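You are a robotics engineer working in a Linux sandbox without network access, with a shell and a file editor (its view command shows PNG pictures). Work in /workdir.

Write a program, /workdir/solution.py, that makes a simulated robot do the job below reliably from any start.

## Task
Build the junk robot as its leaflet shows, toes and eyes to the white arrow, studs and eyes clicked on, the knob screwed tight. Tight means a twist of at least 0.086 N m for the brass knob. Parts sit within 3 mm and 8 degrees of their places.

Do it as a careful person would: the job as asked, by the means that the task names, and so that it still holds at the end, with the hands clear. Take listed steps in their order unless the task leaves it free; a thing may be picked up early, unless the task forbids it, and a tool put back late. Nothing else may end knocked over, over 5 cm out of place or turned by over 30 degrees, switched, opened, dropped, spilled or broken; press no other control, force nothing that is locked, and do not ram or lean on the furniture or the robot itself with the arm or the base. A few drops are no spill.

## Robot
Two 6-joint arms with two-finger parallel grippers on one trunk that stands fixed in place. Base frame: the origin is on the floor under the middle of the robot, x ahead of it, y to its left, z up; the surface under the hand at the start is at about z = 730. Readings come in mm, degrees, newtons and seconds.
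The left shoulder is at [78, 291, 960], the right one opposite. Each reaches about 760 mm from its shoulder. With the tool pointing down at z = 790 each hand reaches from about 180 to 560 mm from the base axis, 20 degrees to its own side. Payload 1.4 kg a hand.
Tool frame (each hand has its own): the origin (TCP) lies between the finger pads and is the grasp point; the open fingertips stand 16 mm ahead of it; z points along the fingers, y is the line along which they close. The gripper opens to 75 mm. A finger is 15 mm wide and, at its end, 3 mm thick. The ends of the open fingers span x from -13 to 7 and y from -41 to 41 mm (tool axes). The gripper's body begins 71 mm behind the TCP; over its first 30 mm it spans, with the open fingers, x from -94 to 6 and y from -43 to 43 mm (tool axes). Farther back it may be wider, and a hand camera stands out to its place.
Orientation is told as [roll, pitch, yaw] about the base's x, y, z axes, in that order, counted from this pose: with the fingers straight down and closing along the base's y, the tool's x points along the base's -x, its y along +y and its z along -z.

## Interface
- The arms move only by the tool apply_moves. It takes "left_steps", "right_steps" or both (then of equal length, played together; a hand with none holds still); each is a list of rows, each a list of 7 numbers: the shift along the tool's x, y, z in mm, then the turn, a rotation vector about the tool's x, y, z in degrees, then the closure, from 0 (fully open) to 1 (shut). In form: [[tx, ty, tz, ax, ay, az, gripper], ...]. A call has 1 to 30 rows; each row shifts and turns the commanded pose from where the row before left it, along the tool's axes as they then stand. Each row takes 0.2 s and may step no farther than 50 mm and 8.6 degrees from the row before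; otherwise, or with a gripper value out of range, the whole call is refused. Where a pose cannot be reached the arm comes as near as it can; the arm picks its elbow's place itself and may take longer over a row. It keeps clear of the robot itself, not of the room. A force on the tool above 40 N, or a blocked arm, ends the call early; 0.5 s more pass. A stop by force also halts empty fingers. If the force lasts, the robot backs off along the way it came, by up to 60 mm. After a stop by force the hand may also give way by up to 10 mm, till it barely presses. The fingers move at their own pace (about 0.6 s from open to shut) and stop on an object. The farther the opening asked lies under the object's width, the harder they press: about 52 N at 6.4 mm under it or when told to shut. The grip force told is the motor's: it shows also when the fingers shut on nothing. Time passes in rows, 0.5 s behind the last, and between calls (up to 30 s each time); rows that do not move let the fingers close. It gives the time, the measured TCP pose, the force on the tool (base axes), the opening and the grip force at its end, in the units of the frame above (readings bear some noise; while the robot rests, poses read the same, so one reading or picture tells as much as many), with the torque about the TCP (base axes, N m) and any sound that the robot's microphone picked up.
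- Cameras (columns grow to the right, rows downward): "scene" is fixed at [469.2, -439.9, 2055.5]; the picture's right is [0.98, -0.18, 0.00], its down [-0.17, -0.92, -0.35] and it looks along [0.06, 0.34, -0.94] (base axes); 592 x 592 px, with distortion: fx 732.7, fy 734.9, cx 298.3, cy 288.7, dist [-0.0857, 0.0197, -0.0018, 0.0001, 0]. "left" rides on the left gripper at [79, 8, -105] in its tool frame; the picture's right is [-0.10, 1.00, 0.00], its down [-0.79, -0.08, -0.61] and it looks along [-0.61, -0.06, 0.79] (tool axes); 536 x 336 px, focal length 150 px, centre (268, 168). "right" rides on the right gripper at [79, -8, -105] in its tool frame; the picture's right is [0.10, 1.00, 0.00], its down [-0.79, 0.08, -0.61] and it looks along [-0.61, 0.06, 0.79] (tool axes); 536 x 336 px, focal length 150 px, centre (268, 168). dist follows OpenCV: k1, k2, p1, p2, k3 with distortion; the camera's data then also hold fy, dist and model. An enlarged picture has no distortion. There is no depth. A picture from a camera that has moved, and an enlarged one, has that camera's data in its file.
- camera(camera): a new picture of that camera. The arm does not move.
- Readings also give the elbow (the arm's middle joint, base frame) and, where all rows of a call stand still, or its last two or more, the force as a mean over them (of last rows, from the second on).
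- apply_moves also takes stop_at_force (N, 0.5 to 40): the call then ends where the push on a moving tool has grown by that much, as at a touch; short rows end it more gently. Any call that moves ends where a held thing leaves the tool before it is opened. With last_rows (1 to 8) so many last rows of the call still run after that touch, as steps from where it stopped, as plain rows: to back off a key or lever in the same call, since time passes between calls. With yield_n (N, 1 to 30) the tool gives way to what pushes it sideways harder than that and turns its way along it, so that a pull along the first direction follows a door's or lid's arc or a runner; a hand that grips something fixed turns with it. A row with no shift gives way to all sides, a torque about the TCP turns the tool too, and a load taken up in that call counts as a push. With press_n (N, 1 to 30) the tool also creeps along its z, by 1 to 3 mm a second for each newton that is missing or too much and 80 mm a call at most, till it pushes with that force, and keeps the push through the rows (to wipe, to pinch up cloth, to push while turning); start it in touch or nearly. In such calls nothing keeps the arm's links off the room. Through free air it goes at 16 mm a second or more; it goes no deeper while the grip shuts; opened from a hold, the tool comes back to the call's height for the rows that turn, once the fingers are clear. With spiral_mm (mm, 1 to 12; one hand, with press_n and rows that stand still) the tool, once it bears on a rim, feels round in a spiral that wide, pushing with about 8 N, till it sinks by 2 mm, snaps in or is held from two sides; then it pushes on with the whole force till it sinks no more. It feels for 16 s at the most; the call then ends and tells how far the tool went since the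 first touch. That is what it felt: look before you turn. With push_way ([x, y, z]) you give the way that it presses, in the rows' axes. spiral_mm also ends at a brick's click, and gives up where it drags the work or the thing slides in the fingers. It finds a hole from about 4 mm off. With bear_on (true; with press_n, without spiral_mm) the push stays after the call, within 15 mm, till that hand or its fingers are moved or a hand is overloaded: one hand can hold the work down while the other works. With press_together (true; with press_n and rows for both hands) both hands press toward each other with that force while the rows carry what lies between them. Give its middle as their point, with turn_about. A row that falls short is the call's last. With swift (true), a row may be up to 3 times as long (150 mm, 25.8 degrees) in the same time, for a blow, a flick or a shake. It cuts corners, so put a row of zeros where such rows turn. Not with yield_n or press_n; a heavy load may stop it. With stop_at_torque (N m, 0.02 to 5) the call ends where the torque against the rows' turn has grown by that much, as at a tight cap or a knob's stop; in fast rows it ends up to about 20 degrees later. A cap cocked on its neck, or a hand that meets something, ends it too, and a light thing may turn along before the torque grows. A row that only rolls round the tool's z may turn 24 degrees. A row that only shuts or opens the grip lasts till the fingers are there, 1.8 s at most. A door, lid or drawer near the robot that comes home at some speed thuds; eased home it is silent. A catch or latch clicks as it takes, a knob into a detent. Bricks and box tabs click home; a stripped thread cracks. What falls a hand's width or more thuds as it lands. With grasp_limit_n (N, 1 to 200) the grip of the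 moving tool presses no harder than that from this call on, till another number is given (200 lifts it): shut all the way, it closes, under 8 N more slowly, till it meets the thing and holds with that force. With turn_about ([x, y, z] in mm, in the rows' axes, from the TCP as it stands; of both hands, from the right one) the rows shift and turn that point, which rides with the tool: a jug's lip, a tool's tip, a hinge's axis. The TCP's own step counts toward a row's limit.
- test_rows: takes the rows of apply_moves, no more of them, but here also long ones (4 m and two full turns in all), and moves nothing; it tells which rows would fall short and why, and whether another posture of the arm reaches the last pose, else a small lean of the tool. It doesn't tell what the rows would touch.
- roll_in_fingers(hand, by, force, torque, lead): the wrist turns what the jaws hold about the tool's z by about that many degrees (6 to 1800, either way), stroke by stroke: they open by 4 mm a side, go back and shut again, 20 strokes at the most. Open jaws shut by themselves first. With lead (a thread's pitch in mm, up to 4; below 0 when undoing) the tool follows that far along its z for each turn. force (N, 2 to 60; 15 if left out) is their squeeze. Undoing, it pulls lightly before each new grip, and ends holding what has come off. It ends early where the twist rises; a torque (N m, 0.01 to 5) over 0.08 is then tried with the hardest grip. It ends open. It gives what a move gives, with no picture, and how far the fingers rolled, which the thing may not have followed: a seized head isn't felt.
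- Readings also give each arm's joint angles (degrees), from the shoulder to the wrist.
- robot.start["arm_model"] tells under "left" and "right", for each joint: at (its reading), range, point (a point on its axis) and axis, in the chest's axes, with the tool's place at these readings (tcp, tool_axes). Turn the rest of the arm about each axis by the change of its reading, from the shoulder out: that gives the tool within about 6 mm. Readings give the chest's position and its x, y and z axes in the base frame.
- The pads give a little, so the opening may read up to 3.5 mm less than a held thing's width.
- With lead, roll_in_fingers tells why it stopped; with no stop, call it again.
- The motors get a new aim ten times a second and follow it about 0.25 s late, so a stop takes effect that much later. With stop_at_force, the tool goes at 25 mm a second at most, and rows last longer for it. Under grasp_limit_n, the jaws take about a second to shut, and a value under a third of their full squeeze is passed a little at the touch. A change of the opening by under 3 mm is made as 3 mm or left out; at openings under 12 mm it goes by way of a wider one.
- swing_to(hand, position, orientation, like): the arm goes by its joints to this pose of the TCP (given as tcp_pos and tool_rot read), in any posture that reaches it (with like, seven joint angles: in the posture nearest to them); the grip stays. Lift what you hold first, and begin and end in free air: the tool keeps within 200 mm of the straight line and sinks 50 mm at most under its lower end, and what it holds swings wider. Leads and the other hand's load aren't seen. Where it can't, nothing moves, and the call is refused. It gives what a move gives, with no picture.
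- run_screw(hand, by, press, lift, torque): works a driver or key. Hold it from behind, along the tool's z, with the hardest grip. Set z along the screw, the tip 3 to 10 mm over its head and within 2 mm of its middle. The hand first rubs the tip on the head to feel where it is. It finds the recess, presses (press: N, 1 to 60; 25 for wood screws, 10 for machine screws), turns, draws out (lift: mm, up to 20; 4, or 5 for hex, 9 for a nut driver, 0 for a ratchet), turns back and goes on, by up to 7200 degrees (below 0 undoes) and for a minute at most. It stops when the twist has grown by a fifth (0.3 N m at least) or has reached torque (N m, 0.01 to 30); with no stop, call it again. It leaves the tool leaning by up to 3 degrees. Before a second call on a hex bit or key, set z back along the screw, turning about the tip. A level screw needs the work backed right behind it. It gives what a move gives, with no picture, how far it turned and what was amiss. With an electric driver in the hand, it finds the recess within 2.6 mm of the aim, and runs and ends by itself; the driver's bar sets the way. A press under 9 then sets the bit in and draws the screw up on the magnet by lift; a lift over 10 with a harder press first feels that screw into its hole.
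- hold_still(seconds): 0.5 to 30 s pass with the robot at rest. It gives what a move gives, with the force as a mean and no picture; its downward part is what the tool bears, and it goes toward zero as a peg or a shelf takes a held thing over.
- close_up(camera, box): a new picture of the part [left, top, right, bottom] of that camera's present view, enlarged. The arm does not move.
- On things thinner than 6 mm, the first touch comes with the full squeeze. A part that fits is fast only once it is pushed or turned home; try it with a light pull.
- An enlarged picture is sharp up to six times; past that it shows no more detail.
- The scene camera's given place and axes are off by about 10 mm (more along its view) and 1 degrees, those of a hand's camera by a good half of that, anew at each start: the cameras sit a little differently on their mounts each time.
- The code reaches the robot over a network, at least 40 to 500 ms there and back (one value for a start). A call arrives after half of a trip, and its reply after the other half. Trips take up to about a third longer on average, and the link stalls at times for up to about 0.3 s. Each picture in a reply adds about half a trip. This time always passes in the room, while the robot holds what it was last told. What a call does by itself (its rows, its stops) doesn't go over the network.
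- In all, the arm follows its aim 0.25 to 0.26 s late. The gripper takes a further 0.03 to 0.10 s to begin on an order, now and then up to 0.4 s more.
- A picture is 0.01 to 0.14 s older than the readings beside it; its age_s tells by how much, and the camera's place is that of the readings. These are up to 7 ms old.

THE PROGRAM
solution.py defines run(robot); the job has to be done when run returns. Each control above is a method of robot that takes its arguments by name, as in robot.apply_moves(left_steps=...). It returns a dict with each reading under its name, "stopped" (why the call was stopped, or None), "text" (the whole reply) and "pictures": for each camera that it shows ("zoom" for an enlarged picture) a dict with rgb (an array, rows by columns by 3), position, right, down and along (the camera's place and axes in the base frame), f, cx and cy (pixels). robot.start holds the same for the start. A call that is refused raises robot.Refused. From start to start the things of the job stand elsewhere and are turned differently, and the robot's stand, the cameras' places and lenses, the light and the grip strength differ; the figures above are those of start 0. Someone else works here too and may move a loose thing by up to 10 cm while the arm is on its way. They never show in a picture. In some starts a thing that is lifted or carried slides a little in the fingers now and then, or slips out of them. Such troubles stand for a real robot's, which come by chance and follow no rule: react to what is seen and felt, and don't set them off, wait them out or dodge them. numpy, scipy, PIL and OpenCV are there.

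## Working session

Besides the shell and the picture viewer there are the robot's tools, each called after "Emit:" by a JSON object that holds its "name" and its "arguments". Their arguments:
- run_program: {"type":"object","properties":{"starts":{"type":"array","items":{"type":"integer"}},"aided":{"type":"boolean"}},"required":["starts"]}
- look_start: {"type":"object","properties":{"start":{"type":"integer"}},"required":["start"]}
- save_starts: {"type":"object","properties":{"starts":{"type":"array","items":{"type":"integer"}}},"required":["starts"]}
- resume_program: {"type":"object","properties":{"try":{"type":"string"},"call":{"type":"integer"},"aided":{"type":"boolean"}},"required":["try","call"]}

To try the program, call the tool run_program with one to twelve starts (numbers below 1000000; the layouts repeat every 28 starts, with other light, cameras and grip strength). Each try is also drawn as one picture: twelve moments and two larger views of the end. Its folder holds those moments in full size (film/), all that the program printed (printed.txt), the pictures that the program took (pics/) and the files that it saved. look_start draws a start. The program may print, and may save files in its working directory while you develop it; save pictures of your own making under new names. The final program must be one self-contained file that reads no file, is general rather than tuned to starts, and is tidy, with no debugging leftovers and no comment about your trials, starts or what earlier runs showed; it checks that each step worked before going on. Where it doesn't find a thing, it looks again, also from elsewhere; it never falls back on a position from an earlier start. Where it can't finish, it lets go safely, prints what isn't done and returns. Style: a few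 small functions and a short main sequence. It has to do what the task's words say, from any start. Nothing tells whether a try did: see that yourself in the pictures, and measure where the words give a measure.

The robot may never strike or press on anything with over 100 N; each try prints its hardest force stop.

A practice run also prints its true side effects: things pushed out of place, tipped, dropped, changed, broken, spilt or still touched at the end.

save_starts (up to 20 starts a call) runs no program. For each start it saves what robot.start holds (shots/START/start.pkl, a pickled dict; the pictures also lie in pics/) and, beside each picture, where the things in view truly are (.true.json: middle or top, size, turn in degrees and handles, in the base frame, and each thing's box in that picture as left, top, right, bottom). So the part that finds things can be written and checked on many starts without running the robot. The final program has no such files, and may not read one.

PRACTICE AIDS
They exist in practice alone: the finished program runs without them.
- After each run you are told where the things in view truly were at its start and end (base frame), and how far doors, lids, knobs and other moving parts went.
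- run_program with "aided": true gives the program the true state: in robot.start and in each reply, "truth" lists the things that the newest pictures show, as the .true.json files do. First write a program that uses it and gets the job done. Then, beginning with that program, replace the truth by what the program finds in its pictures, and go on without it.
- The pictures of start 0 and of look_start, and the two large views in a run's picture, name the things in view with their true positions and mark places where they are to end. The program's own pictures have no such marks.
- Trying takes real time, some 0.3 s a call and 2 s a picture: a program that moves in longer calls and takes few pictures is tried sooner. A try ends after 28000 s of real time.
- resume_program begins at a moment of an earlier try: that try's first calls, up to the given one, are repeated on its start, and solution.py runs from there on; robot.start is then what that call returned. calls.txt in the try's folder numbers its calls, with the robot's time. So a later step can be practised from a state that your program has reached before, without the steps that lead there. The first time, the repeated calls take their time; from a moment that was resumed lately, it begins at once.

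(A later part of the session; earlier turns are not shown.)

```bash
cd /workdir/dev; cat src/9c_seat.py
```

```text
# ---------------------------------------------------------------- putting parts on

def look_at_work(cell, arm, seat):
    """Measure, with both hands' cameras, how the held part stands to its peg. Returns whether both pictures bear that out."""
    def attempt(variant):
        lost, slip = variant
        for view in views * lost:
            fit([view], bodies[1:], {view.camera: spread(3.5, 0.3)}, cell.screens(), (70, 24, 8, 4))
        if slip:
            part.T = slipped(arm, *slip)
            fit(views, [part], {part: slipping(arm, 1.3)}, cell.screens(), (24, 10, 5))
        fit(views, bodies, free, cell.screens(), (10, 5, 3, 3))
        matches = [agreement(view, body, cell.screens()) for view in views for body in bodies[:2]]
        return 0.6 * min(matches) + 0.4 * np.mean(matches) - 0.02 * bool(slip) - 0.05 * lost

    part, watcher = arm.held, cell.other(arm)
    views = [a.camera.view(part.T[:3, 3], 55 if part.shape is TIN else 34) for a in (arm, watcher)]
    bodies = [part, seat.host] + cell.built(seat.host)
    if fit(views[:1], [part], {part: slipping(arm, 0.4)}, cell.screens(), (12, 5, 3))[0] < 0.3:
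        check_hold(cell, arm)
    swivel = {cell.head: flat(0.01, 8)} if seat.host is cell.head else {}
    fit(views, bodies, {arm.camera: spread(0.8, 0.25)} | swivel, cell.screens(), (35, 12, 6) if swivel else (20, 6))
    free = {part: spread(0.5, 0.4 if part.shape is TIN else 1), arm.camera: spread(0.5, 0.1),
            watcher.camera: spread(0.8, 0.1), cell.head if swivel else cell.stand: flat(0.01, 0.7)}
    score = keep_best(list(free), attempt, [(lost, slip) for slip in SLIPS for lost in (0, 1)], 0.44)
    arm.believe_camera()
    log("  work", score, seat.from_tip(part), np.cross(seat.at()[:3, 2], part.T[:3, 2]) / DEG, arm.force)
    snap("work", cell, views, bodies)
    return score > 0.33


def squared(part, seat, out):
    """The pose on the seat's axis that is nearest to how the part is turned now."""
    T = seat.at(out)
    return T @ pose(rot(Z * heading((inv(T) @ part.T)[:, 0]))) if part.shape.swing else T


def bring(cell, grip, seat):
    """Carry the held part to just off the tip of its peg. Returns how far out it is to be let go."""
    arm, part = grip.arm, grip.arm.held
    cost, turn, release = mountings(cell, grip, part, seat)
    log("  mounting", cost, release)
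    if turn is None:
        raise Trouble(f"the {part.shape.name} cannot be seated as it is held")
    postures = [arm.solve(seat.at(out) @ turn @ grip.local) for out in (seat.peg + 12, release)]
    if turn[2, 2] < 0:
        part.T = part.shape.flipped(part.T, Y)
    tip = seat.at(seat.peg)[:3, 3]
    with suppress(Blocked):
        watch(cell, arm, postures, tip)
    travel(cell, arm, postures[0])
    watch(cell, arm, postures, tip)
    check_hold(cell, arm)
    for a in (cell.other(arm), arm):
        locate_hand(cell, a, tip)
    return release


def line_up(cell, arm, seat):
    """Trim the wrist until a stroke of one joint takes the held part onto the peg. Returns that stroke for a mm."""
    part = arm.held
    holes = [-19 * X, 19 * X] if part.shape is TIN else [0 * X]
    for n in range(7):
        seen = look_at_work(cell, arm, seat)
        at, before, axis = seat.from_tip(part), arm.q, seat.at()[:3, 2]
        stroke, way = arm.stroke(arm.q, arm.hold[:3, 3], -axis)
        if n < 3 and (norm(at[:2]) > 9 or at[2] > 20 or angle(axis, part.T[:3, 2]) > 2.5 * DEG):
            arm.go(shift(-13 * way) @ squared(part, seat, seat.peg) @ inv(arm.hold), 8)
            continue
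        goal = arm.solve(squared(part, seat, seat.peg - 0.5) @ inv(arm.hold)) - stroke * max(at[2], 6)
        arm.trim(arm.tool(goal), apply(arm.hold, holes), way, 0.35 + 0.2 * (n > 0), 4)
        if arm.q is before or n > 2 and not seen:
            break
    if not seen:
        raise Trouble(f"the {seat.kind.name} and its peg do not show as expected")
    return stroke


def on_peg(seat, at):
    return -at[2] > {KNOB: 2, STUD: 2.5, EYEBALL: 4.1}.get(seat.kind, 3.5) and norm(at[:2]) < 3.5 - at[2] / 15


def coax(arm, seat):
    """Push the held part gently onto its peg, wiggling it; an eye toward the rod, so that the head does not turn."""
    way = unit(seat.at(2)[:3, 3] - apply(seat.host.T, Z * seat.local[2, 3])) if seat.level else Z
    arm.push(-way * (2.8 if seat.level else 5), arm.hold[:3, 3], 1.4 if seat.level else 2.5)


def ease_off(cell, arm, seat, stroke, rest):
    """Draw the hand back while the other's camera has the host pushed off its rest; rocking back would shake the part off."""
    for _ in range(4):
        lean = (apply(cell.other(arm).camera.T, rest) - seat.host.centre) @ seat.at()[:3, 2]
        log("  lean", lean)
        if lean < 1.2 or not on_peg(seat, seat.from_tip(arm.held)):
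            return
        arm.glide([arm.q - stroke * min(lean, 2.5)], 3, False)
        look_at_work(cell, arm, seat)


def thread(cell, arm, seat):
    """Start the held part onto its peg: by strokes of one joint, and by coaxing where it sticks."""
    for _ in range(4):
        stroke, at = line_up(cell, arm, seat), seat.from_tip(arm.held)
        rest = apply(inv(cell.other(arm).camera.T), seat.host.centre)
        for n in range(5):
            if n < 2 or at[2] > 1.5:
                arm.glide([arm.q + stroke * (at[2] + min(seat.peg - 1.5, 8) + n / 2)], 4, False)
            else:
                coax(arm, seat)
            look_at_work(cell, arm, seat)
            before, at = at, seat.from_tip(arm.held)
            if on_peg(seat, at) and seat.kind is EYEBALL:
                ease_off(cell, arm, seat, stroke, rest)
                at, rest = seat.from_tip(arm.held), apply(inv(cell.other(arm).camera.T), seat.host.centre)
            if on_peg(seat, at):
                return
            if norm(at[:2]) > 1.6 + abs(at[2]) / 5 or n > 1 and at[2] > before[2] - 0.4:
                break
        arm.glide([arm.q - stroke * (14 - at[2])], 6, False)
    raise Trouble(f"the {seat.kind.name} does not go onto its peg")


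def askew(seat, part):
    """By how much a part on a seat has to be turned to face the front."""
    return heading((inv(part.T) @ seat.at())[:, 0])


def slide(cell, arm, seat, release):
    """Move the held part along its peg until it is about so far out, coaxing it where it sticks."""
    part, most = arm.held, 20
    wanted = release - seat.peg + (8 if seat.kind is KNOB else 1 if seat.level else 5)
    for beyond in (3, 4, 7, 7, 10):
        at = seat.from_tip(part)
        if at[2] < wanted or not on_peg(seat, at):
            break
        step = min(at[2] - wanted + beyond, most)
        arm.go(squared(part, seat, seat.peg + at[2] - step) @ inv(arm.hold), 6, free=False)
        look_at_work(cell, arm, seat)
        most = 99 if at[2] - seat.from_tip(part)[2] > 0.6 * step else 20
        if most == 20 and seat.from_tip(part)[2] > wanted + 3 and not seat.level:
            coax(arm, seat)
            look_at_work(cell, arm, seat)
    if seat.kind in (SHOE, HEAD):
        if abs(askew(seat, part)) > 3 * DEG:
            arm.circle(part.T[:3, 3], askew(seat, part), 8)
        arm.trim(seat.at() @ inv(arm.hold), apply(arm.hold, [20 * X, -20 * X]), Z, 0.9, 100)


def drive_home(cell, arm, seat, release):
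    """Work the held part down its peg as its kind needs it."""
    with suppress(Trouble):
        if seat.kind not in (STUD, EYEBALL):
            slide(cell, arm, seat, release)
        for force, wiggle in ((24, 0), (33, 2)):
            if seat.kind is STUD and not arm.clicks:
                arm.push(-Z * force, arm.hold[:3, 3], wiggle)


def leave(cell, arm, seat):
    """Let go of the held part on its peg."""
    seat.part, seat.fast = arm.held, seat.kind in (STUD, EYEBALL) and arm.clicks > 0
    out = np.clip(seat.peg + seat.from_tip(arm.held)[2], 0, seat.peg if seat.level or seat.kind is KNOB else 1.5)
    if seat.kind is EYEBALL:
        arm.grip(0, grasp_limit_n=2)
    let_go(cell, arm, seat.host)
    withdraw(cell, arm)
    seat.part.T = squared(seat.part, seat, out) if seat.kind.plain else seat.at(out)


def press(cell, seat):
    """Click a stud home under the fingertips."""
    def cost(arm, T):
        poses = shift(Z * 22) @ T, T
        return arm.strain(np.array(poses)).mean() + (1 + T[2, 2]) + max(4 * np.exp(-tip_room(cell, arm, P, 4, stud) / 3) for P in poses)

    stud = seat.part
    trials = [(arm, fingertips_at(arm, apply(stud.T, 11 * Z), RANDOM.uniform(0, 60), 40)) for arm in cell.arms * 150]
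    arm, T = min(trials, key=lambda t: cost(*t))
    if cost(arm, T) > 4:
        raise Trouble("no hand can press the stud")
    T, arm.clicks = hover(cell, arm, stud, shift(T[:3, 2] * [-3, -3, 0]) @ T, 4), 0
    arm.go(shift(-4 * Z) @ T, 5, free=False)
    for force in (24, 31, 36):
        if not arm.clicks:
            arm.push(-Z * force, Z * 16)
    seat.fast, seat.pressed = arm.clicks > 0, True
    log("  pressed", arm.clicks, apply(inv(stud.T), apply(arm.T, Z * 16)))
    snap("press", cell, [arm.camera.view(stud.centre, 40)], [stud])
    arm.go(shift(Z * 22) @ T, 8)


def pinch(cell, seat):
    """Click an eye home by squeezing it and the head between the fingers."""
    head, middle = cell.head, apply(seat.local, -12 * Z)
    grips = [Grip(arm, tool_on(middle, bearing, lean), 49) for arm in cell.arms for bearing in (90, 270) for lean in range(-90, 91, 5)]
    costs = [grip.arm.strain(shift(Z * 25) @ head.T @ grip.local) for grip in grips]
    costs = [cost + (crowding(cell, grip, head.T, head) if cost < np.inf else 0) for cost, grip in zip(costs, grips)]
    if min(costs) == np.inf:
        raise Trouble("no hand can pinch the eye")
    grip = grips[np.argmin(costs)]
    reach_for(cell, grip, head)
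    grip.arm.clicks = 0
    grip.arm.grip(0, grasp_limit_n=FIRM)
    log("  pinch", grip.arm.side, min(costs), grip.arm.gap)
    seat.fast, seat.pressed = grip.arm.clicks > 0, abs(grip.arm.gap - 45.3) < 0.9
    grip.arm.grip(66)
    withdraw(cell, grip.arm)


def twirl(cell, grip, knob, turn, squeeze, pace):
    """Give the knob one stroke; the squeeze limits the twist, as the pads slip. Returns the twist read at its end."""
    arm = grip.arm
    arm.trim(knob.T @ grip.local, [Z * 12], Z, 2, 2.5)
    arm.grip(0, grasp_limit_n=squeeze)
    torque = arm.circle(knob.T[:3, 3], turn, pace, -1.3 * turn)[arm.side + "_moment"][2]
    arm.grip(grip.width + 16)
    done = heading((inv(knob.T) @ arm.T @ inv(grip.local))[:, 0])
    log("  stroke", squeeze, done / DEG, torque)
    arm.glide([arm.solve(knob.T @ pose(rot(Z * t)) @ grip.local) for t in np.linspace(done, 0, 6)[1:]], 38)
    measure(cell, arm, knob, 1.0)
    return torque


def screw(cell, seat):
    """Run the knob down in a light grip until it sinks no more, then tighten it in short firm strokes."""
    knob, outs, light, firm = seat.part, [np.inf] * 3, [], []
    grip, turn = turning_grip(cell, knob, -130 * DEG)
    if grip is None:
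        raise Trouble("no grip turns the knob")
    reach_for(cell, grip, knob)
    while len(outs) < 6 or outs[-1] < outs[-3] + turn / 20:
        light.append(twirl(cell, grip, knob, turn, 8, 32))
        outs.append(seat.peg + seat.from_tip(knob)[2])
        log("  out", outs[-1])
    for squeeze in range(28, 44, 2):
        if not seat.fast and outs[-1] < 3:
            firm.append(twirl(cell, grip, knob, max(turn, -30 * DEG), squeeze, 10) - min(np.median(light), 0.03))
            locate_hand(cell, grip.arm, cell.tin.centre)
            measure(cell, grip.arm, knob, 1.0)
            seat.fast = len(firm) > 1 and min(firm[-2:]) > TIGHT and np.mean(firm[-2:]) > 1.35 * TIGHT
    withdraw(cell, grip.arm)


def put_on(cell, grip, seat):
    """Take the held part onto its peg and leave it there."""
    arm, release = grip.arm, bring(cell, grip, seat)
    thread(cell, arm, seat)
    drive_home(cell, arm, seat, release)
    at = seat.from_tip(arm.held)
    if seat.kind is not STUD and not arm.clicks and not on_peg(seat, at * [0.6, 0.6, 1] - 1.5 * Z):
        arm.go(shift(seat.at()[:3, 2] * (14 - at[2])) @ arm.T, 6, free=False)
        raise Trouble(f"the {seat.kind.name} has come off its peg")
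    leave(cell, arm, seat)


def misfit(cell, seat):
    """Look at the part on a seat: how far out along the peg it is, and by how much it is turned."""
    def attempt(start):
        body.T = seat.at(start[0]) @ pose(rot(Z * start[1] * DEG))
        free = {body: spread_in(body.T, [0.3, 0.3, 1.5], [1, 1, 6])} | {view.camera: spread(0.2, 0.03) for view in views}
        score = fit(views, [body] + built, free, reaches=(18, 6, 3))[0]
        return score * np.sqrt(colour_match(views, body, built)) - abs(start[1]) / 3000

    part, body, built = seat.part, Body(seat.kind, None), cell.built(seat.part)
    most = {SHOE: 180, HEAD: 180, LIMB: 100}.get(seat.kind, 0)
    spins = [0] + [sense * spin for spin in range(15, most, 20) for sense in (-1, 1)]
    for outs in [[0]] + [np.arange(0, seat.peg + 2, 4)] * 2:
        middle, views = apply(seat.at(np.mean(outs)), part.shape.centre), []
        for _ in range(2):
            views.append(look_at(cell, middle, part.shape.radius + 18 + max(outs) / 2, part, views))
        for view in views:
            keep_best([view.camera], lambda doubt: fit([view], built, {view.camera: doubt * spread(0.6, 0.15)}, [part],
                                                       (10 * doubt, 6, 3)).sum() - doubt / 50, (1, 3))
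        starts = [(out, spin) for out in outs for spin in spins[:5]] + [(0, spin) for spin in spins[5:]]
        score = keep_best([body] + [view.camera for view in views], attempt, starts, 0.55)
        off = inv(seat.at()) @ body.T
        log("  seat", score, off[:3, 3], rotvec(off[:3, :3]) / DEG)
        snap("seat", cell, views, [body] + built)
        if score > 0.33:
            part.T = seat.at(off[2, 3] * (seat.level or off[2, 3] > HOME)) @ pose(rot(Z * heading(off[:, 0]) * (part is not cell.tin)))
            return off[2, 3], 0 if part.shape.plain else heading(off[:, 0])
    search_for(cell, seat)
    raise Trouble(f"the {seat.kind.name} does not show on its peg")


def search_for(cell, seat):
    """Free a seat if its part is found to lie elsewhere."""
    part, local, known = seat.part, seat.part.local, len(cell.loose(seat.kind))
    part.carrier = part.local = None
    try:
        look_round(cell, [seat.kind])
    finally:
        if part.T is not None and part.sure and len(cell.loose(seat.kind)) > known:
            seat.part, seat.pressed = None, False
        else:
            part.carrier, part.local = seat.host, local


def adjust(cell, seat):
    """Take hold of a part on its peg again and move it home."""
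    part, turn = seat.part, askew(seat, seat.part) * (seat.kind in (SHOE, HEAD))
    grip = turning_grip(cell, part, turn)[0] if abs(turn) > 8 * DEG else None
    grip = grip or min(free_grips(cell, part, 6), key=lambda g: g[0], default=(0, None))[1]
    seat.play = min(seat.play + DEG, 6.5 * DEG)
    if grip:
        pick(cell, grip, part)
        drive_home(cell, grip.arm, seat, 0)
        leave(cell, grip.arm, seat)


def fetch(cell, seat):
    """Get a part for a seat into a hand, so held that it can be put on."""
    for _ in range(8):
        if cell.changed:
            look_round(cell, [seat.kind])
        part, grip, place = next_move(cell, seat)
        if grip is None and part.regrips > 1 and awkwardness(cell, part, part.T) + seat.kind.tilt(part.T) < 0.7:
            raise Trouble(f"no hand can seat the {seat.kind.name}")
        if grip is None:
            bring_near(cell, part)
            continue
        lift(cell, grip, part)
        if place is None:
            return grip
        lay_down(cell, grip.arm, place)
    raise Trouble(f"no way to take the {seat.kind.name}")


def prepare(cell, seat):
    """Arrange the work for a seat. The stand is turned for the eyes early, as the head covers the lid that turns it."""
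    if seat.kind is TIN:
        cell.site = cell.stand.T[:3, 3]
        gather(cell)
    elif seat.kind in (STUD, COG, LIMB):
        turn_stand(cell, best_turn(cell, seat))
    elif seat.kind is COLLAR:
        turn_stand(cell, best_turn(cell, Seat(EYEBALL, cell.tin, (0, -18, 105), 7, FRONT)))


def mount(cell, seat):
    """Bring a part onto a seat and see to it that it is home."""
    finish = {STUD: press, EYEBALL: pinch, KNOB: screw}.get(seat.kind, adjust)
    if cell.changed:
        look_round(cell, [seat.kind])
    if not seat.part:
        prepare(cell, seat)
        put_on(cell, fetch(cell, seat), seat)
        if finish is not adjust and not seat.fast:
            finish(cell, seat)
    for _ in range(4):
        if seat.fast:
            seat.part.T = squared(seat.part, seat, 0)
            return
        out, turn = misfit(cell, seat)
        if out < HOME and abs(turn) < seat.play if finish is adjust else seat.pressed and out < 0.7:
            return
        finish(cell, seat)
        if seat.kind is HEAD:
            cell.seats[-1].fast = False
    raise Trouble(f"the {seat.kind.name} is not home")


def set_down(cell, arm):
    """Lay the held part on the board: as it should lie or, failing that, as it is held."""
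    holds = [(0, Grip(arm, inv(arm.hold), arm.gap))]
    for rests in (None, [DOWN @ arm.hold[:3, :3]]):
        grip, place = way_aside(cell, arm.held, holds, rests)
        if grip:
            return lay_down(cell, arm, place)
    raise Trouble(f"no free place for the {arm.held.shape.name}")


def free_hands(cell):
    """Let go safely of whatever the hands still hold."""
    for arm in cell.arms:
        if arm.opening == 0:
            arm.grip(0)
            if arm.held not in (None, cell.stand) and arm.gap < 2:
                arm.held.carrier = arm.held.local = arm.held = None
            if arm.held is cell.stand:
                let_go(cell, arm)
            elif arm.held:
                set_down(cell, arm)
            else:
                arm.grip(arm.gap + 14)
```

```bash
cd /workdir/dev; cat src/9b_skill.py
```

```text
# ---------------------------------------------------------------- handling parts

SLIPS = [(), (-3, 0), (3, 0), (-7, 0), (7, 0), (0, -12), (0, 12), (0, -24), (0, 24)]


def locate_hand(cell, arm, point):
    """Correct an arm's pose, and that of the work, on what its camera sees around a point."""
    view, marks = arm.camera.view(point, 130), [cell.board] + cell.resting()
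    play = {part: doubt for part, doubt in ((cell.stand, flat(0.5, 1)), (cell.head, flat(0.01, 3))) if part in cell.built()}
    fit([view], marks, {arm.camera: spread(1.2, 0.3)} | play, cell.screens(), (8, 4, 3))
    arm.believe_camera()
    snap("hand", cell, [view], marks)
    notice_changes(cell, view)


def look_at(cell, point, radius, part=None, earlier=()):
    """A picture of a place by the hand that sees it best, from another side than an earlier one. Its camera is a copy."""
    loose, screens = not (part and part.carrier), cell.resting(part) + [cell.board]
    across = point - earlier[0].camera.T[:3, 3] if earlier else 0 * Z if loose else part.T[:3, 2]
    choices = [(*viewpoint(cell, arm, point, across, screens + other.bodies(), other.whole(), loose), arm)
               for arm, other in (cell.arms, cell.arms[::-1])]
    _, q, arm = max(choices, key=lambda c: c[0])
    if q is None:
        raise Blocked("a part lies where no hand can look at it")
    travel(cell, arm, q)
    locate_hand(cell, arm, point)
    view = arm.camera.view(point, radius)
    view.camera = copy(view.camera)
    return view


def identify(cell, views, guess):
    """The score and the posed kind of part that best explain what two pictures show where a guess lies."""
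    def refined(body):
        second = copy(views[1])
        second.camera = copy(second.camera)
        for doubt, reaches in ((1, (30, 10, 5)), (0.5, (8, 4, 3))):
            free = {body: doubt * spread(2, 120 / body.shape.radius), second.camera: doubt * spread(0.7, 0.1)}
            score = fit([views[0], second], [body], free, screens, reaches)[0]
        return score * (0.6 + 0.4 * colour_match([views[0], second], body, screens)), body

    screens = cell.resting() + [cell.board]
    alike = [k for k in dict.fromkeys(p.shape for p in cell.parts if not p.carrier) if 0.6 < k.radius / guess.shape.radius < 1.6]
    rivals = [body for _, body in proposals(cell, views[0], alike, screens)
              if overlap(body, guess) or body.shape is guess.shape and norm(body.centre - guess.centre) < 25]
    trials = [refined(body) for body in rivals + [copy(guess)]]
    for attempt in range(50):
        trials.sort(key=lambda t: -t[0])
        if trials[0][0] > 0.7 - 0.006 * attempt:
            break
        body = copy(trials[RANDOM.integers(min(3, len(trials)))][1])
        flip = [0 * X, X, Y, Z][attempt % 4] * np.pi
        body.T = body.T @ about(body.shape.centre, flip) @ about(body.shape.centre, RANDOM.normal(0, 0.25, 3))
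        trials.append(refined(body))
    log("  tried", attempt, [(b.shape.name[-4:], round(float(s), 2), int(angle(b.T[:3, 2], Z) / DEG)) for s, b in trials[:12:2]])
    return max(trials, key=lambda t: t[0])


def examine(cell, part):
    """Look at a part from two sides to settle how it lies, and whether it is what it was taken for."""
    guess, views = Body(part.shape, part.T), []
    for _ in range(2):
        part.T = guess.T
        views.append(look_at(cell, guess.centre, 1.3 * part.shape.radius + 14, part, views))
    part.T = None
    score, body = identify(cell, views, guess)
    log("examined", part.shape.name, score, body.centre, body.centre - guess.centre)
    snap("exam", cell, views, [body])
    if score < 0.28 or body.shape is not part.shape:
        cell.phantoms.append(guess)
    if score >= 0.28:
        turn_right_way(views, body, cell.resting())
        part = min((p for p in [part, *cell.parts] if p.shape is body.shape and not p.carrier), key=lambda p: (p.T is not None, p.sure))
        part.T, part.sure = levelled(cell, body), True


def levelled(cell, body):
    """A body's pose, laid flat on the ground if it is nearly so."""
    up = body.T[:3, 2] * np.sign(body.T[2, 2])
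    T = about(body.centre, np.cross(up, Z)) @ body.T
    points = apply(T, body.shape.corners)
    drop = (ground(cell, points) - points[:, 2]).max()
    return shift(Z * drop) @ T if angle(up, Z) < 3.5 * DEG and abs(drop) < 4 else body.T


def searching(cell):
    """Pictures of the table: the scene camera's, then the hands', beginning where the first shows least."""
    park(cell)
    view, cell.phantoms = survey(cell), []
    notice_changes(cell, view)
    spots = [[x, y, 0] for y in (-110, 70, -200, 200) for x in (-240, -80, 80, 240)]
    spots = apply(cell.board.T, spots + RANDOM.uniform(-30, 30, (len(spots), 3)) * [1, 1, 0])
    shown = [visible(cell.scene.T[:3, 3], spot + box((-40, 40), (-40, 40), (8,)), cell.screens()).mean() for spot in spots]
    yield view
    for n in np.argsort(np.add(shown, np.linspace(0, 0.6, len(spots)))):
        with suppress(Blocked):
            yield look_at(cell, spots[n], 110)


def look_round(cell, wanted):
    """Bring what is known of the loose parts up to date, searching with the hands while a wanted kind is missing."""
    for view in searching(cell):
        for _ in range(4):
            recognise(cell, view)
            for part in cell.loose():
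                if part.T is not None and not part.sure:
                    with suppress(Blocked):
                        examine(cell, part)
        cell.changed = False
        if not any(p.T is None and p.shape in wanted for p in cell.parts):
            return


def measure(cell, arm, part, doubt):
    """Correct a resting part's pose, and the hand's own, on the hand's picture of it."""
    if part.T is None:
        raise Trouble(f"the {part.shape.name} has been moved")
    before, turn, bodies = part.T, doubt * min(50 / part.shape.radius, 2), [part]
    free = {part: flat(doubt, turn) if abs(part.T[2, 2]) > 0.9999 else spread(doubt, turn), arm.camera: spread(0.5, 0.15)}
    if part.carrier:
        free = {part: spread_in(part.T, [0.1, 0.1, 0.7], [0.1, 0.1, 0.01 if part.shape.plain else turn]),
                arm.camera: spread(1.2, 0.3)}
    if part.rides(cell.stand):
        bodies += cell.built(part)
    view = arm.camera.view(part.centre + 40 * Z * (part is cell.stand), part.shape.radius + 10 + 15 * (len(bodies) > 1))
    score = fit([view], bodies, free, cell.screens(), (int(doubt * min(14, 500 / part.shape.radius)) + 4, 6, 3))[0]
    arm.believe_camera()
    log("  sees", score, colour_match([view], part, cell.screens()), twist(before, part.T) / spread(1, 1))
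    snap("see", cell, [view], bodies)
    if max(score, agreement(view, part, cell.screens()) - 0.04) < 0.26 - 0.04 * min(part.doubts, 3):
        part.T, part.sure, part.doubts = before, False, part.doubts + 1
        raise Trouble(f"the {part.shape.name} does not lie as expected")
    if part in cell.loose() and turn_right_way([view], part, cell.screens()):
        raise Trouble(f"the {part.shape.name} lies the other way round")


def reach_for(cell, grip, part):
    """Bring the open fingers round a part."""
    arm = grip.arm
    spare = next((s for s in (24, 18) if room(cell, grip, part.T, None, s + 4) > 1), 12)
    set_fingers(cell, arm, min(grip.width + spare, 75))
    travel(cell, arm, arm.solve(shift(Z * 25) @ part.T @ grip.local))
    locate_hand(cell, arm, part.centre)
    for height, doubt in ((7, 2.0), (0, 0.7)):
        measure(cell, arm, part, doubt)
        arm.go(shift(Z * height) @ part.T @ grip.local, 10, free=height > 0)
    arm.trim(part.T @ grip.local, [Z * 12], Z, 1.2, 0.9)


def pick(cell, grip, part):
    """Take hold of a part."""
    arm = grip.arm
    reach_for(cell, grip, part)
    arm.grip(0, grasp_limit_n=FIRM)
    log("  gap", arm.gap, grip.width, arm.force)
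    if abs(arm.gap - grip.width) > 4.5:
        raise Trouble(f"the {part.shape.name} is not between the fingers")
    arm.held, arm.clicks = part, 0
    part.attach(arm.camera)
    part.T = shift(-arm.T[:3, 1] * (arm.hold @ grip.local)[1, 3]) @ part.T


def check_hold(cell, arm):
    """Measure how the part sits in the fingers."""
    def attempt(slip):
        part.T, doubt = slipped(arm, *slip), 2 if slip else 1
        score = fit([view], [part], {part: slipping(arm, doubt)}, cell.screens(), (20 * doubt, 8 * doubt, 6, 3))[0]
        return score - norm(np.array(slip)) / 400

    part, before = arm.held, arm.held.local
    view = arm.camera.view(part.centre, part.shape.radius + 10)
    score = keep_best([part], attempt, SLIPS, 0.5)
    log("  hold", score, twist(arm.mount @ before, arm.hold) / spread(1, 1))
    snap("hold", cell, [view], [part])
    if score < 0.25 or arm.gap < 2:
        part.local = before
        raise Trouble(f"the {part.shape.name} has slipped")


def slipped(arm, depth=0, swing=0):
    """The held part's pose had it moved as the hand's own camera hardly shows: along its sight, or round between the pads."""
    T = about(apply(arm.T, 11 * Z), arm.T[:3, 1] * swing * DEG) @ arm.held.T
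    return shift(depth * unit(T[:3, 3] - arm.camera.T[:3, 3])) @ T


def slipping(arm, doubt):
    """The spread of a held part's pose: between the pads it slides and swings more easily than across them."""
    return spread_in(arm.T, [1.5, 0.7, 1.5], np.array([2, 3, 2]) * min(1, 40 / arm.held.shape.radius)) * doubt ** 2


def lift(cell, grip, part):
    log("take", part.shape.name, grip.arm.side, "lean", angle(grip.local[:3, 2], -Z) / DEG * np.sign(-grip.local[2, 0]), part.centre)
    pick(cell, grip, part)
    grip.arm.go(shift(Z * 25) @ grip.arm.T, 12)
    check_hold(cell, grip.arm)
    grip.local = inv(grip.arm.hold)


def let_go(cell, arm, carrier=None):
    """Open the fingers as far as there is room."""
    part, gap = arm.held, arm.gap
    part.attach(carrier)
    arm.held = None
    if part is cell.stand:
        part.T = pose(rot(Z * heading(part.T[:, 0])), [*part.T[:2, 3], cell.board.T[2, 3]])
    arm.grip(next((gap + s for s in (18, 12) if clearance(fingers(arm.T, gap + s + 3), cell.resting(part)) > 0), gap + 8))


def withdraw(cell, arm):
    """Draw a hand back into the open."""
    way = escape(arm, arm.q, cell.obstacles(arm) + cell.other(arm).whole())[1:]
    if way:
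        arm.glide(way, 10)


def lay_down(cell, arm, T):
    part = arm.held
    travel(cell, arm, arm.solve(shift(Z * 18) @ T @ inv(arm.hold)))
    locate_hand(cell, arm, part.centre)
    with suppress(Trouble):
        check_hold(cell, arm)
    arm.go(shift(-Z) @ T @ inv(arm.hold), 7, free=False)
    log("  laid", twist(T, part.T) / spread(1, 1), arm.force)
    let_go(cell, arm)
    part.T, part.regrips = shift((part.centre - apply(T, part.shape.centre)) * [1, 1, 0]) @ T, part.regrips + 1
    withdraw(cell, arm)
    if abs(T[2, 2]) > 0.9999:
        measure(cell, arm, part, 2.0)
    else:
        part.sure, cell.changed = False, True


def hover(cell, arm, part, T, gap):
    """Bring the fingertips to just over a pose in which they are at a part. Returns that pose, newly measured."""
    set_fingers(cell, arm, gap)
    travel(cell, arm, arm.solve(shift(Z * 22) @ T))
    before = part.centre
    locate_hand(cell, arm, part.centre)
    measure(cell, arm, part, 2.0)
    T = shift(part.centre - before) @ T
    arm.go(shift(Z * 9) @ T, 8)
    if part.carrier:
        with suppress(Trouble):
            measure(cell, arm, part, 1.0)
    arm.trim(shift(Z * 9) @ T, [Z * 16], Z, 1.2, 6)
    return T


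def drag(cell, part, arm, start, pull, gap, force):
    """Drag a part along with the fingertips, then look where it has got to."""
    log("drag", part.shape.name, arm.side, start[:3, 3], pull, force, arm.solve(start) / DEG)
    start = shift(Z * -10) @ hover(cell, arm, part, start, gap)
    arm.go(start, 8, free=False)
    way = [arm.solve(shift(step) @ start) for step in np.linspace(0, pull, 6)]
    arm.glide([q - force * arm.sway(q, Z * 16)[:, 2] / STIFFNESS for q in way], 7, False)
    arm.go(shift(Z * 45) @ arm.T, 12)
    part.T = None
    look_round(cell, [part.shape])


def move_aside(cell, part):
    """Pick a part up and lay it down in easy reach, upright or else as it lies. Returns whether that can be done."""
    holds = free_grips(cell, part, 12)
    for rests in (None, [part.T[:3, :3]]) if holds else ():
        grip, place = way_aside(cell, part, holds, rests)
        if grip:
            lift(cell, grip, part)
            lay_down(cell, grip.arm, place)
            return True
    return False


def bring_near(cell, part):
    """Do one thing that makes a part easier to take: move it, drag it, or clear a neighbour away."""
    def hinders(other):
        T, other.T = other.T, None
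        takeable = free_grips(cell, part, 1) or best_drag(cell, part)
        other.T = T
        return bool(takeable)

    if part.regrips < 6 and move_aside(cell, part):
        return
    if way := best_drag(cell, part):
        return drag(cell, part, *way)
    neighbours = sorted(cell.loose(), key=lambda p: norm(p.centre - part.centre) - p.shape.radius)[:4]
    neighbours = [p for p in neighbours if p is not part and p.sure and p.regrips < 3 and norm(p.centre - part.centre) < 220]
    if not any(move_aside(cell, p) for p in sorted(neighbours, key=hinders, reverse=True)):
        raise Trouble(f"the {part.shape.name} is out of reach")


def gather(cell):
    """Bring near those parts that would be out of reach behind the finished robot."""
    for _ in range(10):
        cell.fixed.append(Body(TOWER, cell.stand.T))
        hidden = [p for p in cell.loose() if p is not cell.tin and p.sure and len(free_grips(cell, p, 2)) < 2]
        cell.fixed.pop()
        if not hidden:
            return
        bring_near(cell, min(hidden, key=lambda p: (not free_grips(cell, p, 1), awkwardness(cell, p, p.T))))


def turn_stand(cell, wanted):
    """Slide the stand round on the spot, by the lid of the tin."""
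    stand = cell.stand
    for _ in range(6):
        plans = ((*turning_grip(cell, stand, wanted, pull), pull) for pull in (drawn_in(cell), 0 * X))
        grip, turn, pull = next((plan for plan in plans if plan[0]), [None] * 3) if abs(wanted) > 7 * DEG else [None] * 3
        if grip is None:
            return
        log("turn stand", grip.arm.side, turn / DEG, wanted / DEG, pull)
        pick(cell, grip, stand)
        arm, start = grip.arm, stand.T
        if any(pull):
            arm.go(shift(pull) @ arm.T, 6, free=False)
        arm.circle(stand.T[:3, 3], turn, 12)
        let_go(cell, arm)
        measure(cell, arm, stand, 2.5)
        withdraw(cell, arm)
        wanted -= turn + wrap(heading(stand.T[:, 0]) - heading(start[:, 0]) - turn)
    raise Trouble("the stand does not turn")
```

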